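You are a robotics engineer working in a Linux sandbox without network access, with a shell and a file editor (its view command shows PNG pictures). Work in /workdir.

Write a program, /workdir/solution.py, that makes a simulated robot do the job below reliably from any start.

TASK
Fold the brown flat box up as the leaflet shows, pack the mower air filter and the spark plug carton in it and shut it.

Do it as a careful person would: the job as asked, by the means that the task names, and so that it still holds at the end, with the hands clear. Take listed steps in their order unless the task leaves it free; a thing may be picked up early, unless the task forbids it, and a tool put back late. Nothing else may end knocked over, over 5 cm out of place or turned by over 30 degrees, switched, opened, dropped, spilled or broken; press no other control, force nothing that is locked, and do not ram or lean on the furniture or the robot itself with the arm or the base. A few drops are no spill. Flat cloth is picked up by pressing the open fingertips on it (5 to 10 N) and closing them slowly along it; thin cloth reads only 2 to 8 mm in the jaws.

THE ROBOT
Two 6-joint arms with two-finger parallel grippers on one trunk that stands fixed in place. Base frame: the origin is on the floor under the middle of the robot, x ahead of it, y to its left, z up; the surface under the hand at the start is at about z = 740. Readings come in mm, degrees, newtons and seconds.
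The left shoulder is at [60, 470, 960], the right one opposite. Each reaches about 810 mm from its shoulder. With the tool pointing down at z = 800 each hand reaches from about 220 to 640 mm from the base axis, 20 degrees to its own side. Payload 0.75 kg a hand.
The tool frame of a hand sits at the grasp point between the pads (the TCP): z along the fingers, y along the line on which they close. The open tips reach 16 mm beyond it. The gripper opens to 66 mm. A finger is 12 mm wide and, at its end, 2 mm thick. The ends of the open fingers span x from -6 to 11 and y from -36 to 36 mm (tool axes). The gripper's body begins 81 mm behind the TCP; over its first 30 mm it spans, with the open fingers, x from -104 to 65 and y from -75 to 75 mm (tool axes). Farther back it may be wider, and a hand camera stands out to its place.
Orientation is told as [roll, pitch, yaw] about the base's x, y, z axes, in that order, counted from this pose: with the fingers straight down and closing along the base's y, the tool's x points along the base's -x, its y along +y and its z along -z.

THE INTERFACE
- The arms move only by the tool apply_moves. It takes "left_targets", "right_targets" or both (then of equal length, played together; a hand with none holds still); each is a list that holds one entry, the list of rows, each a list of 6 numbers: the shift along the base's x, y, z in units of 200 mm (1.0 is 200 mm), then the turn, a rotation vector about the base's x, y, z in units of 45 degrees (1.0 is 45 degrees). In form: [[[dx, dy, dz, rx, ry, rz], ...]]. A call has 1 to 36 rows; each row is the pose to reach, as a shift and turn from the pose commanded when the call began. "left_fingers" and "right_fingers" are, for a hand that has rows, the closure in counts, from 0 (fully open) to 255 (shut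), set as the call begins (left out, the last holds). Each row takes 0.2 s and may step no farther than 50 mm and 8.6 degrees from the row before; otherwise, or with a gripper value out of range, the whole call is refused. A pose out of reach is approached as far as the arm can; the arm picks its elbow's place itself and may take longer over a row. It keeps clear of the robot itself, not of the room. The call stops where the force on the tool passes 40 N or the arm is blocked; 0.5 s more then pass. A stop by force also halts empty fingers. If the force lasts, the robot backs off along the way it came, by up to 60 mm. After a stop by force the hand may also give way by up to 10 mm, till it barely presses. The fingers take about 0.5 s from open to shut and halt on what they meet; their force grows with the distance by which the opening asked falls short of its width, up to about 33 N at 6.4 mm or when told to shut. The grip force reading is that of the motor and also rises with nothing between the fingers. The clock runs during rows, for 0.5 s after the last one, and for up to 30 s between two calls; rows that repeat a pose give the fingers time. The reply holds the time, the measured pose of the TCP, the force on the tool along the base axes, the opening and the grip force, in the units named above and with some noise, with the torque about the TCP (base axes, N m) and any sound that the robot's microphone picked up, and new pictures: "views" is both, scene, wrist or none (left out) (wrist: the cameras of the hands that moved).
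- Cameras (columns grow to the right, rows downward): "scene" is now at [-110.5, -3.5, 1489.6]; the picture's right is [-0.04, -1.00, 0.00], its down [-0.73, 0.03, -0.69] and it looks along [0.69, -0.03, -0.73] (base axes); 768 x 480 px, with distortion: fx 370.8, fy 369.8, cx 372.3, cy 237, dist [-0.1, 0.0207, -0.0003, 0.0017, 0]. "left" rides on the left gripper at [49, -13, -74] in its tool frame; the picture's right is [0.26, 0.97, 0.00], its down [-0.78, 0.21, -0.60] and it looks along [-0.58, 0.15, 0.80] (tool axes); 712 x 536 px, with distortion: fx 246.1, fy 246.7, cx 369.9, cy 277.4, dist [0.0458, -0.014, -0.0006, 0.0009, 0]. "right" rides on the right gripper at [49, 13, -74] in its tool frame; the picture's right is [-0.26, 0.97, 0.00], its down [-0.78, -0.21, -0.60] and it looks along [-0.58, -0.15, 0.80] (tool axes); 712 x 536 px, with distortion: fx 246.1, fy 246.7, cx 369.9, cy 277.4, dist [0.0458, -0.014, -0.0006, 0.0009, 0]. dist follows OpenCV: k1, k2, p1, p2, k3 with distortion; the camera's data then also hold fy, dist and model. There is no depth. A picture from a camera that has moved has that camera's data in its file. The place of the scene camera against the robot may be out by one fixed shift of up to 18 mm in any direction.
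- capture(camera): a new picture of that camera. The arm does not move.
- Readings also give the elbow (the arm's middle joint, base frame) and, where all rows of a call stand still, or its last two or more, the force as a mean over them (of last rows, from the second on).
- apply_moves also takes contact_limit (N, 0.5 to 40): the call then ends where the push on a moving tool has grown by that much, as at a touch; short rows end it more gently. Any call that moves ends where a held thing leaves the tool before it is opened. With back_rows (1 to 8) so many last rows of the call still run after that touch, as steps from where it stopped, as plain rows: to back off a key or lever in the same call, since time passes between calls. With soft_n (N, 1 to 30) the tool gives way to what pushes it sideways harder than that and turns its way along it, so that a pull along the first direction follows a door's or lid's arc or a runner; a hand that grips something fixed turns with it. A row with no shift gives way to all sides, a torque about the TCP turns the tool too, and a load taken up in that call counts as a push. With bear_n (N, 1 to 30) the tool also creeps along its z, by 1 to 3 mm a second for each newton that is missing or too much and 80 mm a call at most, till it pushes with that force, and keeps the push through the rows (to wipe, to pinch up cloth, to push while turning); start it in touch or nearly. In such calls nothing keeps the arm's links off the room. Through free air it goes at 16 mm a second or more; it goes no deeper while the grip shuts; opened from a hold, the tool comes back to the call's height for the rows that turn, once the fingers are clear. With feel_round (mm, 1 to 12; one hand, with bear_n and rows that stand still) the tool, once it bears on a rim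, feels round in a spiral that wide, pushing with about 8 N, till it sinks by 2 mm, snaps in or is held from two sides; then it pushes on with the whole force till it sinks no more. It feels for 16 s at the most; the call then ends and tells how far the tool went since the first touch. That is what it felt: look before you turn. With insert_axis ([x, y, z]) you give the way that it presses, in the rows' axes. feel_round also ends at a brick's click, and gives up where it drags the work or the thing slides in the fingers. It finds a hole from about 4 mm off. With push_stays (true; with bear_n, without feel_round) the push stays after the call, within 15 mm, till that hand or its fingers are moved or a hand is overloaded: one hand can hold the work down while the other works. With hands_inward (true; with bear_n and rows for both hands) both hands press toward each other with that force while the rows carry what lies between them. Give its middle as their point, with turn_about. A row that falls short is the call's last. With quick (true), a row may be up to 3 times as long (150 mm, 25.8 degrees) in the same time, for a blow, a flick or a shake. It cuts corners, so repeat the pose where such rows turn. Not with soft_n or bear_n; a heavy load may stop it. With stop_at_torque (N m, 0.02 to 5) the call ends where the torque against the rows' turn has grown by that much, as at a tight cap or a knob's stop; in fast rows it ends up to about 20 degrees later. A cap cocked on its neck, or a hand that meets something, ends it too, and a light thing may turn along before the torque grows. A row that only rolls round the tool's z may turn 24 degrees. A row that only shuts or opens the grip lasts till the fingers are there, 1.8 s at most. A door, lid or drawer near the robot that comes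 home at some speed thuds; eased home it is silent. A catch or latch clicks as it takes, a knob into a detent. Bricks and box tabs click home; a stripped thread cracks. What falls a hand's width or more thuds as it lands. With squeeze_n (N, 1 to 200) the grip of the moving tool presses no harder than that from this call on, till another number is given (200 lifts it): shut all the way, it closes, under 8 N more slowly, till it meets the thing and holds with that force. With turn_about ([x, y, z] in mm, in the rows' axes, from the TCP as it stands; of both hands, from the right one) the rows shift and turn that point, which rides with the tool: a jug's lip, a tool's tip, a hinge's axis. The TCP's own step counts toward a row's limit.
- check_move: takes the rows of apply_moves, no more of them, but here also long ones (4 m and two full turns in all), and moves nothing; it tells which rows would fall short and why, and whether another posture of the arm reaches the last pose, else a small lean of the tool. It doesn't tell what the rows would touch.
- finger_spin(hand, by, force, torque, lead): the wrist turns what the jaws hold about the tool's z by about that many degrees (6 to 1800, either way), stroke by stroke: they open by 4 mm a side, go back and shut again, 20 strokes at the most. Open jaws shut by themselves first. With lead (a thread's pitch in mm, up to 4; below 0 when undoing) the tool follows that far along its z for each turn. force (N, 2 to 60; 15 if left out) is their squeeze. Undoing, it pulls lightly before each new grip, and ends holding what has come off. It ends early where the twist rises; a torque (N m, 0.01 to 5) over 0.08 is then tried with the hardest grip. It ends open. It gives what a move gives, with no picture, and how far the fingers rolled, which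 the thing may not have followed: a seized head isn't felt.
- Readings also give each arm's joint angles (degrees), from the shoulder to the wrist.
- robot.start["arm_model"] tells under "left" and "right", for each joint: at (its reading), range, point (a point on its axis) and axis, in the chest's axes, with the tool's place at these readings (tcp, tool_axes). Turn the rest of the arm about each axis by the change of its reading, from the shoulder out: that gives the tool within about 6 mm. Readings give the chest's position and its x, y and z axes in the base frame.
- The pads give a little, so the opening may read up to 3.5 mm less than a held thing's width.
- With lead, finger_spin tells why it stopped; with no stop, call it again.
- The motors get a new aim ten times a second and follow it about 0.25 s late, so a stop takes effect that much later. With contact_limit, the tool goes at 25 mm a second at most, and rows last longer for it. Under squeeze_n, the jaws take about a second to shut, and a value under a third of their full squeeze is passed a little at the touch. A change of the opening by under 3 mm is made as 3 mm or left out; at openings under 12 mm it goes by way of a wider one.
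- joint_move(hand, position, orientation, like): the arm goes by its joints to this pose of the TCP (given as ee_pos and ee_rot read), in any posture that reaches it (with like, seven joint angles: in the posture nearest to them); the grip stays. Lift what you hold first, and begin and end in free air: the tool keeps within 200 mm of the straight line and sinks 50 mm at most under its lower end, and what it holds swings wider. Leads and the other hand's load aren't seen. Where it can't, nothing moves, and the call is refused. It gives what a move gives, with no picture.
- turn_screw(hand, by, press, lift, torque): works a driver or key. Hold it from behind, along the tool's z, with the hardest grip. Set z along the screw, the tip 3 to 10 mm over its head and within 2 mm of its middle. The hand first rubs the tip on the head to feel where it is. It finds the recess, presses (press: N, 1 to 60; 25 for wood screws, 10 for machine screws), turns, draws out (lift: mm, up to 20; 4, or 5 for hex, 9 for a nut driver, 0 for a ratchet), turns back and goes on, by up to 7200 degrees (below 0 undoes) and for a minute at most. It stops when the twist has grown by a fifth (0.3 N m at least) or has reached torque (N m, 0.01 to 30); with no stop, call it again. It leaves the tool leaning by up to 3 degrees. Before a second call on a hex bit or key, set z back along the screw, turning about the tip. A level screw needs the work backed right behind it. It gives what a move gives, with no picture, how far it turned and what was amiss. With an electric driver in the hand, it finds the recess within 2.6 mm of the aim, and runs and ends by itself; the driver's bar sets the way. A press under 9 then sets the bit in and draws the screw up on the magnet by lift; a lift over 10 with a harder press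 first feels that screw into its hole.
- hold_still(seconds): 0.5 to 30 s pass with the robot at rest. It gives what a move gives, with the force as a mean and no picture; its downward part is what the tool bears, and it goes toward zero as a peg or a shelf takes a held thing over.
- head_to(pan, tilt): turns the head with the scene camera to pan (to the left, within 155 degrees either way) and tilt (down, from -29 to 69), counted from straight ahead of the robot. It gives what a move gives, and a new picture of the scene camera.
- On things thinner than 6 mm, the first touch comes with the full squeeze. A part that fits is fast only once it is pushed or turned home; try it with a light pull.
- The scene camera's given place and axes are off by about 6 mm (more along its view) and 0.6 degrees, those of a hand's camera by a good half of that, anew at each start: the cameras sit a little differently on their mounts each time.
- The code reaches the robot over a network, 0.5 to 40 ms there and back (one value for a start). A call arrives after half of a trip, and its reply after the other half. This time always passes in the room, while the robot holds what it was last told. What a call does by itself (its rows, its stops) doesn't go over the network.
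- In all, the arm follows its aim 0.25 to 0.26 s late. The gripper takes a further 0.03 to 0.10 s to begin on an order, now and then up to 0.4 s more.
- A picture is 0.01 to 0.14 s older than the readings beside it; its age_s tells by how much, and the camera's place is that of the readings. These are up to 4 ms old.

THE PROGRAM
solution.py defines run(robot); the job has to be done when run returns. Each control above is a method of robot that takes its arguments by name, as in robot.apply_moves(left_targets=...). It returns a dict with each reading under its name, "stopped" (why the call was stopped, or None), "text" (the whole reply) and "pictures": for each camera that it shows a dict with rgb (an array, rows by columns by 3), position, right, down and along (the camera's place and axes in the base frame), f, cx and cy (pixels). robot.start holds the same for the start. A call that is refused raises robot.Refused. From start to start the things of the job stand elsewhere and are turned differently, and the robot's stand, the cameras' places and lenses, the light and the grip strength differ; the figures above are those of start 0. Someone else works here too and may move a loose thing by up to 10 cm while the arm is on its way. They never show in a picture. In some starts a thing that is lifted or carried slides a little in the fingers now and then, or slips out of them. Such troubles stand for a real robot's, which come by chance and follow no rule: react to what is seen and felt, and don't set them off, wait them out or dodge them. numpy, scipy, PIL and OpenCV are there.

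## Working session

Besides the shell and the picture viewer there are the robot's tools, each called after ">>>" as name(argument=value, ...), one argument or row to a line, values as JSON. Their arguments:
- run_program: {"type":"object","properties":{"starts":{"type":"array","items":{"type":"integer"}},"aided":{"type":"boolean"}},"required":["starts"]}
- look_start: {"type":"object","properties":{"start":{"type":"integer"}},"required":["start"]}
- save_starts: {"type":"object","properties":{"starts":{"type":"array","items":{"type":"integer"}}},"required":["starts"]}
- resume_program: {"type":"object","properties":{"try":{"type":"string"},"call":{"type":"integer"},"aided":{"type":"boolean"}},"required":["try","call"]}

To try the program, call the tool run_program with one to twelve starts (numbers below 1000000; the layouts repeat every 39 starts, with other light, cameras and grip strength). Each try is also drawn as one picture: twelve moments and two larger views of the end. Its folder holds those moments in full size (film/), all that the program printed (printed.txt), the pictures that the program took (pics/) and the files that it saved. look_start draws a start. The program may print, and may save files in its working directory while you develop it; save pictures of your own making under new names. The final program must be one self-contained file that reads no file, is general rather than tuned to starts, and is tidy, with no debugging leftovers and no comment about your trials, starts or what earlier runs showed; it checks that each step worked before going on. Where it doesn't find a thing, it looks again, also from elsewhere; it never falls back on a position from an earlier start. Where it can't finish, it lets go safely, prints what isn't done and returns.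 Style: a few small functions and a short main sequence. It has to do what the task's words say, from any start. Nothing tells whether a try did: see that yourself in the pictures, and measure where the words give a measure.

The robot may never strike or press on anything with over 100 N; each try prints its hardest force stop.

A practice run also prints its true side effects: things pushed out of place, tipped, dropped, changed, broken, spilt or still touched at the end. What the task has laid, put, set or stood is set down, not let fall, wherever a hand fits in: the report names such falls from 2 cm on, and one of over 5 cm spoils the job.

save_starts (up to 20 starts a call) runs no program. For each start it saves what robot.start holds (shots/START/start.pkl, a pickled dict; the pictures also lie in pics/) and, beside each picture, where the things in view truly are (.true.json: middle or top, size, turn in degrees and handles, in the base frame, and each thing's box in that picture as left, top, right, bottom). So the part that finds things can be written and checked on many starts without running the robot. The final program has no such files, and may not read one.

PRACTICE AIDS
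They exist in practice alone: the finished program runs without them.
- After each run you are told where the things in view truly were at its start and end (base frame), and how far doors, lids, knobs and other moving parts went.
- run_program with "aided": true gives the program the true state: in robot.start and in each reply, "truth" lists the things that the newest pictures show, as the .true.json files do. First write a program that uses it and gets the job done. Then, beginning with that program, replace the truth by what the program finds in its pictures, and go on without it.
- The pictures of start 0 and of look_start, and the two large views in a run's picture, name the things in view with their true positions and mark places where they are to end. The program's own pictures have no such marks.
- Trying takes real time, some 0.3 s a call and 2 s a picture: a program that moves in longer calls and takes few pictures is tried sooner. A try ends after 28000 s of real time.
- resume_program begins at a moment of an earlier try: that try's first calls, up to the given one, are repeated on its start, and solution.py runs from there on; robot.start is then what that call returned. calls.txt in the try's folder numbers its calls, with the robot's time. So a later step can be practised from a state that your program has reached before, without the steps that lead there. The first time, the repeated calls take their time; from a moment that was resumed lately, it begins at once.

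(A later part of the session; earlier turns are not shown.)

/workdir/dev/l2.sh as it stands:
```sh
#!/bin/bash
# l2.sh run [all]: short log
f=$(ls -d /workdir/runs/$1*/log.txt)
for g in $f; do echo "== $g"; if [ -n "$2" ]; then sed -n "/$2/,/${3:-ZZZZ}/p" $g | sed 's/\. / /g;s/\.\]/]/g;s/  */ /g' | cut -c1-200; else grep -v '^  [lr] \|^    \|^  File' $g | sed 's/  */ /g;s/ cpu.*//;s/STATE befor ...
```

```bash
cd /workdir && cat src/g_front.py src/h_lid.py src/i_main.py
```

```text
# ---------------------------------------------------------------- rolling the front wall over the ears

def from_front(rig, point, local=PAD, lean=45.0):
    """The right tool's pose, leaning out over the front wall, with one of its points at a point of the box's frame."""
    return rig.belief.box() @ placed(tool_frame([0, sind(lean), -cosd(lean)], Y), local, point)


def spanning(rig, upper, lower):
    """The right tool's pose and opening that put its fingertips on two points of the box's frame."""
    _, across, up = upper - lower
    lean = max(np.degrees(np.arctan2(up, across)), 0)
    opening = across / cosd(lean)
    rig.right.contact = tip(opening, 1)
    return from_front(rig, upper, PAD + Y * opening / 2, lean), opening


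def on_inner_wall(front, roll, inset):
    """A point on the inner wall's outer face, `inset` from its edge, at these angles of the front wall and of the
    two creases above it together."""
    rim = np.clip(roll - 13, roll / 2, 93)
    return on_card('inner', -184.7 + inset, front=front, rim=rim, inner=roll - rim)


def watch_front(rig, choices=None):
    rig.swing('right', from_front(rig, [0, -170, 150], lean=20))
    watch(rig, 'right', choices)


def raise_front(rig):
    """The left hand tips the box up by its far wall, so that the right hand's lower finger gets under the inner
    wall's edge. With the box pressed down again, that finger lifts the front wall."""
    def at(angle, radius=88.0):
        return from_front(rig, [60, -81.5 - radius * cosd(angle), 3 + radius * sind(angle)], PAD - Y * 12, 50)

    grip, rig.left.contact = far_wall_grip(rig), PAD
    if take_wall(rig, 'left', grip):
        rig.swing('right', raised(at(0, 120)), at(0, 120), fingers=24, settle=1.5)
        rig.move('left', shifted(grip, Z * 18), speed=8, free=False)
        rig.move('right', at(0), speed=6, free=False)
        rig.move('left', grip, speed=8, press=18)
        rig.move('right', *map(at, range(10, 95, 12)), speed=8, free=False)
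        rig.wait(10)
        rig.move('right', at(75), at(55), at(45, 130), speed=15, free=False)
        rig.move('left', grip, free=False)
    leave_wall(rig, 'left')
    watch_front(rig, {'front': np.arange(0, 71, 5)})


def straddle(rig, front, roll, inset, press=0.0):
    """Backs the front wall with the right hand's lower finger while the upper one bears on the inner wall.
    Returns how far the hand stays above that pose."""
    tool, opening = spanning(rig, on_inner_wall(front, roll, inset), on_card('front', -115, front=front) - Y)
    rig.move('right', tool, fingers=opening, squeeze_n=200, speed=7, free=False, press=press)
    return (rig.right.tool() - tool)[2, 3]


def push_over(rig, wide=53.0):
    """Pushes the front wall upright and the inner wall over the ears. The first push creases the rim, but drives the
    ears in; they are let spring back against the front wall before the inner wall is pressed past them."""
    def at(point, lean=55):
        return from_front(rig, point, PAD + Y * wide / 2, lean)

    rig.move('right', at([0, -185, 110]), at([0, -185, 50]), fingers=wide, speed=18, settle=2.0)
    rig.move('right', *[at(on_inner_wall(front, 40, 17), 52 + front / 7) for front in (25, 40, 55, 70, 86)],
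             speed=8, free=False)
    for roll, press in ((60, 6), (85, 10)):
        straddle(rig, 86, roll, 17, press)
    for front in (88, 85, 90, 87):
        for angle in (76, front):
            straddle(rig, angle, 46, 12)
        for roll, inset, press in ((78, 26, 10), (100, 38, 24), (104, 16, 12), (125, 12, 12)):
            above = straddle(rig, front, roll, inset, press)
            if press > 20:
                rig.wait(6)
        if above < 8:
            break
        straddle(rig, front - 5, 90, 15, 5)
    rig.lift_off('left')
    rig.move('left', raised(rig.left.goal()))
    rig.park('left')
    for roll, inset in ((138, 5), (152, 5)):
        straddle(rig, 90, roll, inset, 9)


def seat_inner_wall(rig):
    """Squeezes the roll, rocks it until the tabs have slid along the bottom, and presses them into their slots:
    with the roll in the grip, and then on its rim until both have clicked."""
    arm, box = rig.right, rig.belief.box()
    arm.contact, middle = PAD, [0, -78, 13]
    rig.move('right', from_front(rig, middle, lean=0), fingers=0, speed=6, press=3)
    for lean in (8, -3) * 6:
        if arm.opening < 9.5:
            break
        rig.move('right', from_front(rig, middle, lean=lean), speed=6, press=5)
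    rig.move('right', from_front(rig, middle, lean=0), speed=6, press=5)
    rig.move('right', arm.goal(), **bearing(25))
    rig.wait(2)
    rig.move('right', arm.goal(), free=False)
    arm.restart()
    rig.move('right', arm.goal(), fingers=50, free=False)
    rig.belief.expect('box', rig.belief['box'] + Y * (apply(inv(box) @ arm.tool(), PAD) - middle), [3, 3, 1])
    rig.move('right', shifted(arm.goal(), Z * 50), speed=12, free=False)
    for x in (0, 50, -30):
        if rig.clicks < 2:
            press_rim(rig, x)
            rig.lift_off('right')
    rig.move('right', raised(from_front(rig, middle, lean=15), OVERVIEW))


def press_rim(rig, x=0.0):
    rig.bear('right', from_front(rig, [x, -77.5, 53], lean=50), PAD, 22, 0)


def roll_front(rig):
    rig.clicks = 0
    for _ in range(6):
        slide_box(rig, 310, 95)
        if rig.belief['front'] < 35:
            raise_front(rig)
            continue
        hold_down(rig, 'left', (0, 35), 45, 20)
        watch_front(rig)
        push_over(rig)
        seat_inner_wall(rig)
        if rig.clicks >= 2:
            for name, angle in (('front', 89), ('rim', 84), ('inner', 94), ('front ear+', 90), ('front ear-', 90)):
                rig.belief.expect(name, angle, 1.5)
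            watch(rig, 'right', {name: (84, 89) for name in ('side+', 'side-')})
            return rig.park('right')
        watch_front(rig, {'front': (45, 55, 70, 88), 'rim': (30, 55, 80), 'inner': (10, 45, 95)})
        rig.park('right')
    raise Trouble("the inner wall's tabs do not click home")


# ---------------------------------------------------------------- raising and shutting the lid

def from_behind(rig, point, local=PAD):
    """The left tool's pose, leaning out over the lid, with one of its points at a point of the box's frame."""
    return rig.belief.box() @ placed(tool_frame([0, -sind(45), -cosd(45)], Y), local, point)


def lid_pusher(rig, back, lid=0.0, inset=34.0):
    """The left tool's pose that bears on the lid's outer face, `inset` from the lid's end."""
    return from_behind(rig, on_card('lid', 283.5 - inset, back=back, lid=lid), PAD - Y)


def push_upright(rig):
    """The left fingers go under the lid and push the back wall upright; says whether nothing was in the way.
    A lid that is already bent is pushed near its crease, or its wings would catch on the ears."""
    below, lid = rig.belief['back'] - 15, rig.belief['lid']
    way = [lid_pusher(rig, back, lid, 34 if lid < 25 else 122) for back in np.linspace(below, 91, 9)]
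    behind = shifted(way[0], rig.belief.box()[:3, 1] * 55)
    rig.move('left', raised(rig.left.goal(), OVERVIEW), raised(behind, OVERVIEW), behind, fingers=6, settle=2)
    rig.move('left', way[0], fingers=0)
    return rig.move('left', *way, lid_pusher(rig, 91, max(lid, 0) + 12), speed=14, free=False)


def lift_lid(rig):
    """While the right hand holds the tray, the left takes the flap and pulls lid and back wall up together. That
    makes the back wall's crease the softer one, and the lid can then be pushed upright."""
    box = rig.belief.box()

    def lifted(back, pull):
        frames = panel_frames({'back': back, 'flap': rig.belief['flap']})
        grip = placed(tool_frame(-Y, -Z), PAD, [0, 299, CARD / 2])
        return shifted(box @ frames['flap'] @ grip, (box @ frames['lid'])[:3, 1] * pull)

    if take_wall(rig, 'right', face_grip(rig, 'side-', (-121, -25), [cosd(35), sind(35), 0], -1)):
        held = take_wall(rig, 'left', lifted(rig.belief['back'], 0))
        if held:
            rig.move('left', *[lifted(back, 2) for back in np.linspace(rig.belief['back'], 68, 7)], speed=14, free=False)
            rig.move('left', *[lifted(back, 0) for back in np.linspace(68, 22, 4)], speed=18, free=False)
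            rig.belief.expect('back', 22, 3)
        leave_wall(rig, 'left')
        if held:
            push_upright(rig)
            rig.wait(4)
            rig.move('left', *[lid_pusher(rig, back) for back in (75, 60, 45, 30)],
                     shifted(lid_pusher(rig, 30), box[:3, 1] * 55), speed=20, free=False)
            rig.move('left', raised(rig.left.goal(), TABLE + 240))
    leave_wall(rig, 'right')
    rig.park('left')
    rig.belief.expect('lid', 0, 3)
    watch(rig, 'right', {'back': np.arange(0, 70, 3)})
    rig.park('right')


def raise_lid(rig):
    slide_box(rig, rig.right.nearest_x(0) + 97, 38)
    for _ in range(3):
        lift_lid(rig)
        if rig.belief['back'] > 28:
            return
    raise Trouble('the lid does not stay up')


def tip_lid(rig):
    """While the right hand presses on the front wall, the left tips the lid over the tray and keeps it there.
    Says whether that worked."""
    angles = np.linspace(max(rig.belief['lid'] + 12, 20), max(rig.belief['lid'] + 12, 58), 5)
    press_rim(rig)
    tipped = push_upright(rig) and rig.move('left', *[lid_pusher(rig, 90, lid, 45) for lid in angles],
                                            speed=14, free=False)
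    if not tipped:
        rig.move('left', shifted(rig.left.goal(), rig.belief.box()[:3, 1] * 200), speed=14, free=False)
    rig.move('right', rig.right.goal(), free=False)
    rig.move('right', from_front(rig, [0, -80, 68], lean=50), from_front(rig, [0, -140, 90], lean=50),
             from_front(rig, [0, -165, 140]), speed=14, free=False)
    if tipped:
        rig.belief.expect('box', rig.belief['box'] - [0, 5, 0], [3, 6, 1])
        for name, angle in (('back', 90), ('lid', angles[-1]), ('rim', 89), ('inner', 90)):
            rig.belief.expect(name, angle, 1.5)
        watch(rig, 'right', {'lid': angles[-1] + np.arange(-12, 10, 3), 'flap': np.arange(42, 85, 8)})
    return tipped


def tuck_flap(rig):
    """The right hand takes the lid over by its flap, and the left backs the tray. With one fingertip on the lid and
    one on the flap, the right hand bends the flap under, drives it down behind the front wall and presses the lid."""
    left, right, box = rig.left, rig.right, rig.belief.box()
    lid, flap = rig.belief['lid'], rig.belief['flap']

    def off(tool, y, z):
        return shifted(tool, box[:3, :3] @ [0, y, z])

    def on_lid(lid):
        return on_card('lid', 261.5, back=88, lid=lid)

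    def on_flap(lid, flap):
        return on_card('flap', 305.5, back=88, lid=lid, flap=flap)

    touch = [from_front(rig, point, PAD - Y * 21) for point in (on_flap(lid, flap), on_flap(max(63, lid + 3), flap + 3))]
    backstop = from_behind(rig, [0, 86, 34])
    rig.move('right', off(touch[0], -38, 31), off(touch[0], -8, 16), fingers=42, squeeze_n=200, settle=1.5)
    rig.move('right', *touch, speed=5, free=False)
    rig.move('left', off(left.goal(), 25, 25), off(backstop, 25, 50), off(backstop, 12, 0), settle=1.5)
    rig.move('left', backstop, speed=4, free=False)
    extra = np.zeros(3)
    for lid, flap in ((65, 92), (66, 110), (67, 114), (71, 115), (75, 115), (79, 113), (83, 106)):
        tool, opening = spanning(rig, on_lid(lid), on_flap(lid, flap))
        rig.move('right', shifted(tool, extra), fingers=opening - 1, speed=5, free=False)
        yielded = box[:3, 1] * ((left.tool() - backstop)[:3, 3] @ box[:3, 1])
        extra += 0.7 * ((tool - right.tool())[:3, 3] + yielded)
    rig.move('right', shifted(from_front(rig, on_lid(83), right.contact, 16), Z * extra + yielded), speed=6, free=False)
    right.contact = tip(66, 1)
    rig.move('right', shifted(from_front(rig, on_lid(84), right.contact, 16), Z * extra + yielded), fingers=66,
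             speed=6, free=False)
    rig.move('right', *[from_front(rig, on_lid(lid), right.contact, 16) for lid in (88, 92)], speed=6, press=7)
    rig.move('left', off(left.goal(), 40, 50), off(left.goal(), 120, 140), free=False)
    rig.move('right', off(right.goal(), 0, 45), off(right.goal(), -100, 100), speed=10, free=False)


def shut_lid(rig):
    for _ in range(4):
        watch_front(rig, {name: rig.belief[name] + np.arange(-9, 10, 3) for name in ('back', 'lid')})
        if tip_lid(rig):
            tuck_flap(rig)
        rig.park(*SIDE)
        rig.wait(5)
        for name, angle in (('back', 88), ('lid', 93), ('flap', 86)):
            rig.belief.expect(name, angle, 2)
        watch(rig, choices={'back': np.arange(40, 92, 8), 'lid': np.arange(5, 95, 8)})
        if rig.belief['back'] + rig.belief['lid'] > 174:
            return
        rig.belief.expect('flap', 58, 5)
    raise Trouble('the lid does not stay shut')


# ---------------------------------------------------------------- the job

STEPS = (survey, clear_space, fold_sides, fold_ears, roll_front, crease_lid, raise_lid, pack, shut_lid)


def let_go(rig):
    """Sets down what is carried, opens both hands and takes them clear."""
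    for hand, arm in rig.arms.items():
        try:
            arm.restart()
            if arm.carrying:
                rig.move(hand, shifted(arm.goal(), Z * (TABLE + 9 - apply(arm.goal(), PAD)[2])), speed=8, contact_limit=8)
            rig.move(hand, arm.goal(), fingers=50, free=False)
            rig.move(hand, raised(arm.goal(), OVERVIEW), speed=14, free=False)
            rig.park(hand)
        except Exception as trouble:
            print(f'The {hand} hand may not be clear: {trouble}.')


def run(robot):
    rig = Rig(robot)
    for count, step in enumerate(STEPS):
        try:
            step(rig)
        except Exception as trouble:
            print(f'Stopped: {trouble}. Not done:', ', '.join(left.__name__.replace('_', ' ') for left in STEPS[count:]))
            return let_go(rig)
    print('The box is folded, packed and shut.')
```

```bash
cd /workdir && dev/l3.sh 065_
```

```text
065_start44 
[survey 0 t0] CAL left True CAL right True 
[clear_space 29 t63] carry@31 carry@51 
[fold_sides 69 t126] side+@69: 5 9 8 11 34 72 79 84 side-@218: 5 28 69 81 85 
[fold_ears 306 t558] fold_ear@325 fold_ear@340 fold_ear@361 fold_ear@372 
[roll_front 385 t780] raise_front@395 push_over@420 (slip) (slip) seat_inner_wall@439 (slip) BAD[54, 55] !!inner=63 !!rim=58 !!front=29 push_over@490 seat_inner_wall@524 !!rim=89 !!inner=86 !!front=13 !!side+=70 !!side-=71 BAD[62, 63] BAD[62, 63] BAD[64, 65] BAD[64, 65] !!side+=73 !!side-=71 !!rim=89 BAD[68, 69] !!inner=87 !!front=14 push_over@578 seat_inner_wall@595 BAD[70, 71] !!rim=88 !!inner=86 !!front=13 !!side+=70 !!side-=69 BAD[72, 73] BAD[72, 73] BAD[74, 75] BAD[74, 75] !!side-=65 !!rim=87 !!side-=64 !!inner=84 !!front=14 !!rim=86 push_over@653 seat_inner_wall@670 (F40) BAD[80, 81] !!rim=88 !!inner=86 !!front=13 !!side+=69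 !!side-=70 BAD[82, 83] BAD[82, 83] BAD[84, 85] BAD[84, 85] !!side+=78 !!side-=67 !!rim=87 !!side-=66 !!inner=85 !!front=14 push_over@729 seat_inner_wall@746 !!inner=86 !!front=13 !!side+=69 !!side-=68 <run_path>.Trouble: the inner wall's tabs do not click home 
[end 779 t1583]
065_start45 
[survey 0 t0] CAL left True CAL right True 
[clear_space 29 t63] carry@31 carry@42 carry@62 
[fold_sides 83 t149] side+@93: 8 35 !!side+=29 (slip) 68 79 84 side-@192: 8 8 28 (slip) (F40) 69 79 85 
[fold_ears 303 t546] fold_ear@320 fold_ear@331 fold_ear@352 fold_ear@362 
[roll_front 375 t759] raise_front@387 push_over@417 (slip) seat_inner_wall@435 !!rim=78 push_over@487 <click, click> seat_inner_wall@504 
[crease_lid 515 t1037] wing+@525: 12 26 52 (F40) 79 81 (F45) 81 92 wing-@668: 12 15 33 65 80 90 !!wing-=83 flap@778: 9 32 55 !!wing-=83 58 58 66 
[raise_lid 882 t1676] lift_lid@892 
[pack 917 t1760] carry@919 carry@930 carry@951 
[shut_lid 971 t1849] tip_lid@974 tuck_flap@988 (slip) DONE 
[end 1011 t1936]
065_start54 
[survey 0 t0] CAL left True CAL right True 
[clear_space 29 t62] carry@31 carry@49 
[fold_sides 66 t125] side+@76: 5 4 10 27 (slip) (slip) 71 82 side-@194: 9 29 72 81 82 
[fold_ears 281 t514] fold_ear@296 fold_ear@310 fold_ear@327 fold_ear@338 
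[roll_front 350 t725] raise_front@359 push_over@387 (slip) seat_inner_wall@404 <click, click> 
[crease_lid 419 t870] wing+@428: 9 12 26 51 84 (F47) 84 (F44) 84 (F48) 84 (F46) 84 (F47) 84 101 wing-@634: 10 29 (slip) 50 100 !!wing-=92 flap@703: 10 35 63 !!wing-=92 
[raise_lid 753 t1468] lift_lid@763 
[pack 788 t1551] carry@790 !!wing-=92 carry@811 
[shut_lid 830 t1622] tip_lid@833 !!inner=96 tuck_flap@847 !!wing-=90 DONE 
[end 868 t1707]
065_start60 
[survey 0 t0] CAL left True CAL right True 
[clear_space 29 t63] noitem[0] carry@34 
[fold_sides 52 t100] side+@72: 1 3 12 37 69 78 (slip) 82 side-@204: 8 30 (F40) 30 70 80 84 
[fold_ears 306 t554] fold_ear@323 fold_ear@338 fold_ear@355 fold_ear@365 
[roll_front 377 t769] raise_front@387 push_over@413 (slip) seat_inner_wall@433 <click, click> 
[crease_lid 447 t917] wing+@456: 3 13 26 !!wing+=34 65 (F43) 65 (F41) 66 (F40) 66 (F44) 66 <run_path>.Trouble: the left arm cannot follow its path at [390. 304. 767.] 
[end 610 t1209]
065_start69 
[survey 0 t0] CAL left True CAL right True 
[clear_space 29 t64] carry@31 carry@54 carry@69 carry@84 carry@99 carry@114 carry@129 carry@144 carry@159 <run_path>.Trouble: the spark plug carton cannot be moved 
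[end 173 t403]
065_start70 
[survey 0 t0] CAL left True CAL right False CAL left True CAL right True 
[clear_space 55 t122] carry@57 
[fold_sides 74 t152] side+@84: 9 33 (slip) 66 79 84 side-@185: 9 31 (slip) (slip) 67 78 84 
[fold_ears 275 t505] fold_ear@289 fold_ear@304 fold_ear@323 fold_ear@333 
[roll_front 345 t716] raise_front@354 push_over@379 (slip) (slip) seat_inner_wall@397 <click, click> 
[crease_lid 409 t853] wing+@418: 7 17 37 69 90 wing-@514: 10 31 72 86 flap@581: 8 33 59 62 
[raise_lid 649 t1290] lift_lid@660 
[pack 684 t1373] carry@686 carry@703 
[shut_lid 721 t1440] tip_lid@724 BAD[96, 97] BAD[96, 97] BAD[98, 99] BAD[98, 99] BAD[100, 101] BAD[100, 101] <run_path>.Trouble: the box is not found again 
[end 745 t1497]
065_start71 
[survey 0 t0] CAL left True CAL right True 
[clear_space 29 t63] carry@32 
[fold_sides 47 t91] side+@69: 4 9 24 (slip) 70 78 (slip) 82 side-@193: 10 29 70 80 84 
[fold_ears 280 t492] fold_ear@297 fold_ear@311 fold_ear@331 fold_ear@341 
[roll_front 354 t708] raise_front@367 push_over@392 (slip) seat_inner_wall@418 <click, click> 
[crease_lid 429 t871] wing+@438: 1 (F45) 2 9 6 9 9 26 54 82 (F40) 84 (F48) 84 (F50) 84 (F48) 84 (F52) 85 (F51) 85 <run_path>.Trouble: the wing+ does not stay up 
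[end 683 t1330]
065_start73 
[survey 0 t0] CAL left True CAL right True 
[clear_space 29 t64] carry@31 carry@48 
[fold_sides 67 t127] turn_box@89 side+@119: 8 10 9 34 (slip) 60 82 side-@243: 8 30 71 80 81 85 
[fold_ears 353 t646] fold_ear@371 fold_ear@386 fold_ear@404 fold_ear@414 
[roll_front 426 t861] raise_front@437 push_over@466 seat_inner_wall@483 <click, click> (slip) !!inner=100 
[crease_lid 501 t1016] wing+@512: 8 15 !!inner=100 27 48 69 (F40) 76 !!inner=100 (F41) 76 102 !!wing+=96 !!inner=100 wing-@670: 10 30 72 !!inner=100 100 !!wing-=92 flap@742: -1 !!flap=10 !!inner=100 29 !!flap=15 !!wing-=92 38 !!inner=100 62 
[raise_lid 803 t1551] lift_lid@814 !!wing-=92 
[pack 837 t1633] !!inner=100 carry@839 carry@861 
[shut_lid 880 t1705] !!wing-=92 tip_lid@883 !!flap=61 tuck_flap@896 !!wing-=91 DONE 
[end 918 t1791]
```

```bash
cd /workdir && dev/l2.sh 065_start69 'STATE before carry' | sed -n 1,80p; ls runs/065_start69 runs/065_start69/pics | head -60
```

```text
== /workdir/runs/065_start69/log.txt
STATE before carry air filter call 31 clock 64.0 real 63
 r [ 303 -240 95] [ 247 -205 95] e [-0 -0 -1] P 0 F [-3 -8 1] w 66.0 t 69 
ITEM [2] right air filter (array([ 516.8, -103.8]), -141) | TRUE ([515.0, -110.0, 750.0], -141.0)
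 r [ 305 -237 35] [ 249 -202 35] e [1 0 1] P 0 F [2 1 1] w 66.0 t 75 
ITEM [3] right air filter (array([ 517.3, -104.3]), -141) | TRUE ([515.0, -110.0, 750.0], -141.0)
 r [ 304 -237 5] [ 248 -202 4] e [ 0 0 -1] P 0 F [ 2 3 -4] w 66.0 t 78 
 r [ 298 -233 7] [ 252 -204 7] e [-0 1 1] P 0 F [ 2 4 -4] w 54.5 t 79 F[514, -109, 750]-141
 r [ 296 -231 41] [ 252 -204 42] e [-1 3 1] P 0 F [ 3 4 -4] w 51.5 g 8 t 82 F[514, -107, 785]-141
 r [ 341 -440 40] [ 293 -457 40] e [-1 -0 -0] P 0 F [ 5 3 -3] w 51.5 g 8 t 88 F[481, -342, 782]-90
 r [ 342 -441 8] [ 293 -458 8] e [-0 -1 2] P 0 F [-6 -4 8] w 51.5 g 8 t 90 F[481, -342, 750]-90
 r [ 342 -441 8] [ 294 -458 8] e [ 0 -1 2] P 2 F [-4 -2 10] w 51.5 g 8 t 91 
 r [ 348 -439 5] [ 287 -460 5] e [-0 -1 -1] P 0 F [-1 -1 5] w 65.3 t 92 
 r [ 350 -439 110] [ 289 -460 110] e [ 2 -1 -0] P 0 F [ 1 0 -4] w 65.5 t 94 
 r [ 211 -593 246] [ 190 -531 245] e [ 1 -1 1] P 0 F [3 2 0] w 65.5 t 99 
ITEM [4] scene air filter (array([ 482.1, -338.8]), 90) | TRUE ([481.0, -342.0, 750.0], -90.0)
ITEM [5] scene spark plug carton (array([347.4, -37.6]), 180) | TRUE ([350.0, -42.0, 751.0], 179.0)
ITEM [6] scene air filter (array([ 482 , -338.8]), 90) | TRUE ([481.0, -342.0, 750.0], -90.0)
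STATE before carry spark plug carton call 54 clock 98.9 real 99
 r [ 81 -195 94] [ 95 -236 94] e [-1 1 -2] P 0 F [ 0 -2 2] w 43.6 t 108 
ITEM [7] right spark plug carton (array([327.2, -37.4]), 180) | TRUE ([350.0, -42.0, 751.0], 179.0)
 r [ 76 -244 95] [ 62 -202 95] e [-1 -1 -1] P 0 F [ 4 11 -1] w 43.6 t 117 
ITEM [8] right spark plug carton (array([350.1, -37.4]), 179) | TRUE ([350.0, -42.0, 751.0], 179.0)
 r [ 86 -195 96] [ 100 -236 96] e [ 1 -0 0] P 0 F [-1 -2 1] w 43.6 t 126 
ITEM [9] right spark plug carton (array([327.2, -37.2]), 180) | TRUE ([350.0, -42.0, 751.0], 179.0)
 r [ 88 -197 96] [ 100 -233 96] e [ 2 -0 -0] P 0 F [1 3 2] w 37.8 t 127 
 r [ 87 -197 109] [ 99 -233 109] e [ 2 -0 -1] P 0 F [-1 -1 -3] w 37.8 t 128 
 r [ 206 -580 244] [ 193 -544 243] e [-0 -1 -0] P 0 F [4 3 1] w 37.8 t 137 
ITEM [10] scene spark plug carton (array([347.6, -37.7]), 180) | TRUE ([350.0, -42.0, 751.0], 179.0)
ITEM [11] scene air filter (array([ 482 , -338.7]), 90) | TRUE ([481.0, -342.0, 750.0], -90.0)
STATE before carry spark plug carton call 69 clock 137.0 real 132
 r [ 82 -196 95] [ 96 -238 95] e [-0 -1 -1] P 0 F [-3 -9 -0] w 43.8 t 146 
ITEM [12] right spark plug carton (array([327.1, -37.2]), 180) | TRUE ([350.0, -42.0, 751.0], 179.0)
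 r [ 77 -243 95] [ 63 -201 96] e [-0 0 -1] P 0 F [ 4 10 -2] w 43.8 t 155 
ITEM [13] right spark plug carton (array([350.2, -37.1]), 179) | TRUE ([350.0, -42.0, 751.0], 179.0)
 r [ 86 -194 95] [ 100 -235 96] e [ 2 0 -0] P 0 F [1 0 1] w 43.8 t 164 
ITEM [14] right spark plug carton (array([327 , -37.2]), 180) | TRUE ([350.0, -42.0, 751.0], 179.0)
 r [ 87 -198 93] [ 99 -234 93] e [ 1 -1 -3] P 0 F [2 5 2] w 38.0 t 165 
 r [ 87 -197 110] [ 99 -233 110] e [ 2 -1 -0] P 0 F [ 0 2 -3] w 38.0 t 167 
 r [ 205 -578 245] [ 193 -543 245] e [-0 1 1] P 0 F [4 3 2] w 38.0 t 175 
ITEM [15] scene spark plug carton (array([347.7, -38.5]), -180) | TRUE ([350.0, -42.0, 751.0], 179.0)
ITEM [16] scene air filter (array([ 482 , -338.8]), 90) | TRUE ([481.0, -342.0, 750.0], -90.0)
STATE before carry spark plug carton call 84 clock 175.1 real 163
 r [ 83 -198 95] [ 98 -240 95] e [ 1 -2 -1] P 0 F [ -3 -10 -0] w 43.9 t 184 
ITEM [17] right spark plug carton (array([327.2, -37.1]), 179) | TRUE ([350.0, -42.0, 751.0], 179.0)
 r [ 76 -242 96] [ 62 -201 96] e [-1 1 0] P 0 F [ 0 -0 -3] w 43.9 t 193 
ITEM [18] right spark plug carton (array([350.2, -37.2]), 179) | TRUE ([350.0, -42.0, 751.0], 179.0)
 r [ 86 -194 96] [ 99 -236 96] e [ 1 -0 0] P 0 F [-1 -0 1] w 43.9 t 202 
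ITEM [19] right spark plug carton (array([327.2, -37.2]), 180) | TRUE ([350.0, -42.0, 751.0], 179.0)
 r [ 86 -197 96] [ 99 -234 96] e [ 1 -1 -0] P 0 F [-3 -8 2] w 38.1 t 204 
 r [ 86 -197 109] [ 98 -233 109] e [ 1 -0 -1] P 0 F [-0 -0 -3] w 38.1 t 205 
 r [ 207 -579 245] [ 195 -543 245] e [ 2 -0 1] P 0 F [4 3 1] w 38.1 t 214 
ITEM [20] scene spark plug carton (array([347.5, -37.7]), 179) | TRUE ([350.0, -42.0, 751.0], 179.0)
ITEM [21] scene air filter (array([ 482 , -338.8]), 90) | TRUE ([481.0, -342.0, 750.0], -90.0)
STATE before carry spark plug carton call 99 clock 213.6 real 197
 r [ 81 -196 96] [ 95 -238 96] e [-1 -1 -0] P 0 F [-3 -8 1] w 44.1 t 222 
ITEM [22] right spark plug carton (array([327.8, -37.2]), 180) | TRUE ([350.0, -42.0, 751.0], 179.0)
 r [ 77 -243 96] [ 63 -201 96] e [-1 0 -0] P 0 F [ 3 11 -2] w 44.1 t 232 
ITEM [23] right spark plug carton (array([349.9, -37.4]), 179) | TRUE ([350.0, -42.0, 751.0], 179.0)
 r [ 85 -194 96] [ 99 -235 96] e [1 0 0] P 0 F [-1 -5 1] w 44.1 t 240 
ITEM [24] right spark plug carton (array([327.4, -37.3]), 180) | TRUE ([350.0, -42.0, 751.0], 179.0)
 r [ 86 -197 96] [ 98 -233 96] e [ 1 0 -0] P 0 F [-0 -0 2] w 38.1 t 242 
 r [ 85 -198 110] [ 98 -234 110] e [ 0 -1 -0] P 0 F [ 1 3 -3] w 38.1 t 243 
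 r [ 205 -579 245] [ 193 -543 244] e [-1 -0 0] P 0 F [2 2 1] w 38.1 t 252 
ITEM [25] scene spark plug carton (array([347.6, -38 ]), 179) | TRUE ([350.0, -42.0, 751.0], 179.0)
ITEM [26] scene air filter (array([ 482 , -338.8]), 90) | TRUE ([481.0, -342.0, 750.0], -90.0)
STATE before carry spark plug carton call 114 clock 251.7 real 226
 r [ 83 -196 93] [ 97 -238 93] e [ 1 -1 -3] P 0 F [ -3 -10 1] w 44.1 t 260 
ITEM [27] right spark plug carton (array([327.4, -37.3]), 180) | TRUE ([350.0, -42.0, 751.0], 179.0)
 r [ 77 -243 97] [ 63 -201 97] e [-0 0 1] P 0 F [ 1 3 -3] w 44.1 t 270 
ITEM [28] right spark plug carton (array([350.1, -37.4]), 179) | TRUE ([350.0, -42.0, 751.0], 179.0)
 r [ 84 -194 96] [ 98 -236 97] e [-0 -0 1] P 0 F [ -4 -10 -0] w 44.1 t 278 
ITEM [29] right spark plug carton (array([327.2, -37.2]), 180) | TRUE ([350.0, -42.0, 751.0], 179.0)
 r [ 87 -198 96] [ 99 -233 96] e [ 1 -0 0] P 0 F [-4 -9 0] w 37.5 t 280 
 r [ 86 -198 108] [ 98 -233 108] e [ 1 -1 -2] P 0 F [-1 -0 -3] w 37.5 t 281 
 r [ 207 -580 245] [ 194 -544 245] e [ 1 -1 1] P 0 F [4 2 2] w 37.5 t 290 
ITEM [30] scene spark plug carton (array([347.5, -37.7]), 180) | TRUE ([350.0, -42.0, 751.0], 179.0)
ITEM [31] scene air filter (array([ 482 , -338.8]), 90) | TRUE ([481.0, -342.0, 750.0], -90.0)
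STATE before carry spark plug carton call 129 clock 289.8 real 258
 r [ 81 -196 95] [ 95 -237 95] e [-1 -0 -1] P 0 F [1 0 2] w 43.5 t 299 
runs/065_start69:
calls.txt
film
film.png
log.pkl
log.txt
pics
printed.txt
solution.py
state_0.pkl
state_114.pkl
state_129.pkl
state_144.pkl
state_159.pkl
state_173.pkl
state_29.pkl
state_31.pkl
state_54.pkl
state_69.pkl
state_84.pkl
state_99.pkl

runs/065_start69/pics:
000_left.json
000_left.png
000_right.json
000_right.png
000_scene.json
000_scene.png
004_scene.json
004_scene.png
005_left.json
005_left.png
007_left.json
007_left.png
010_left.json
010_left.png
013_left.json
013_left.png
015_left.json
015_left.png
018_left.json
018_left.png
020_scene.json
020_scene.png
021_right.json
021_right.png
024_right.json
024_right.png
026_right.json
026_right.png
029_right.json
029_right.png
031_right.json
031_right.png
034_right.json
034_right.png
037_scene.json
037_scene.png
038_scene.json
```

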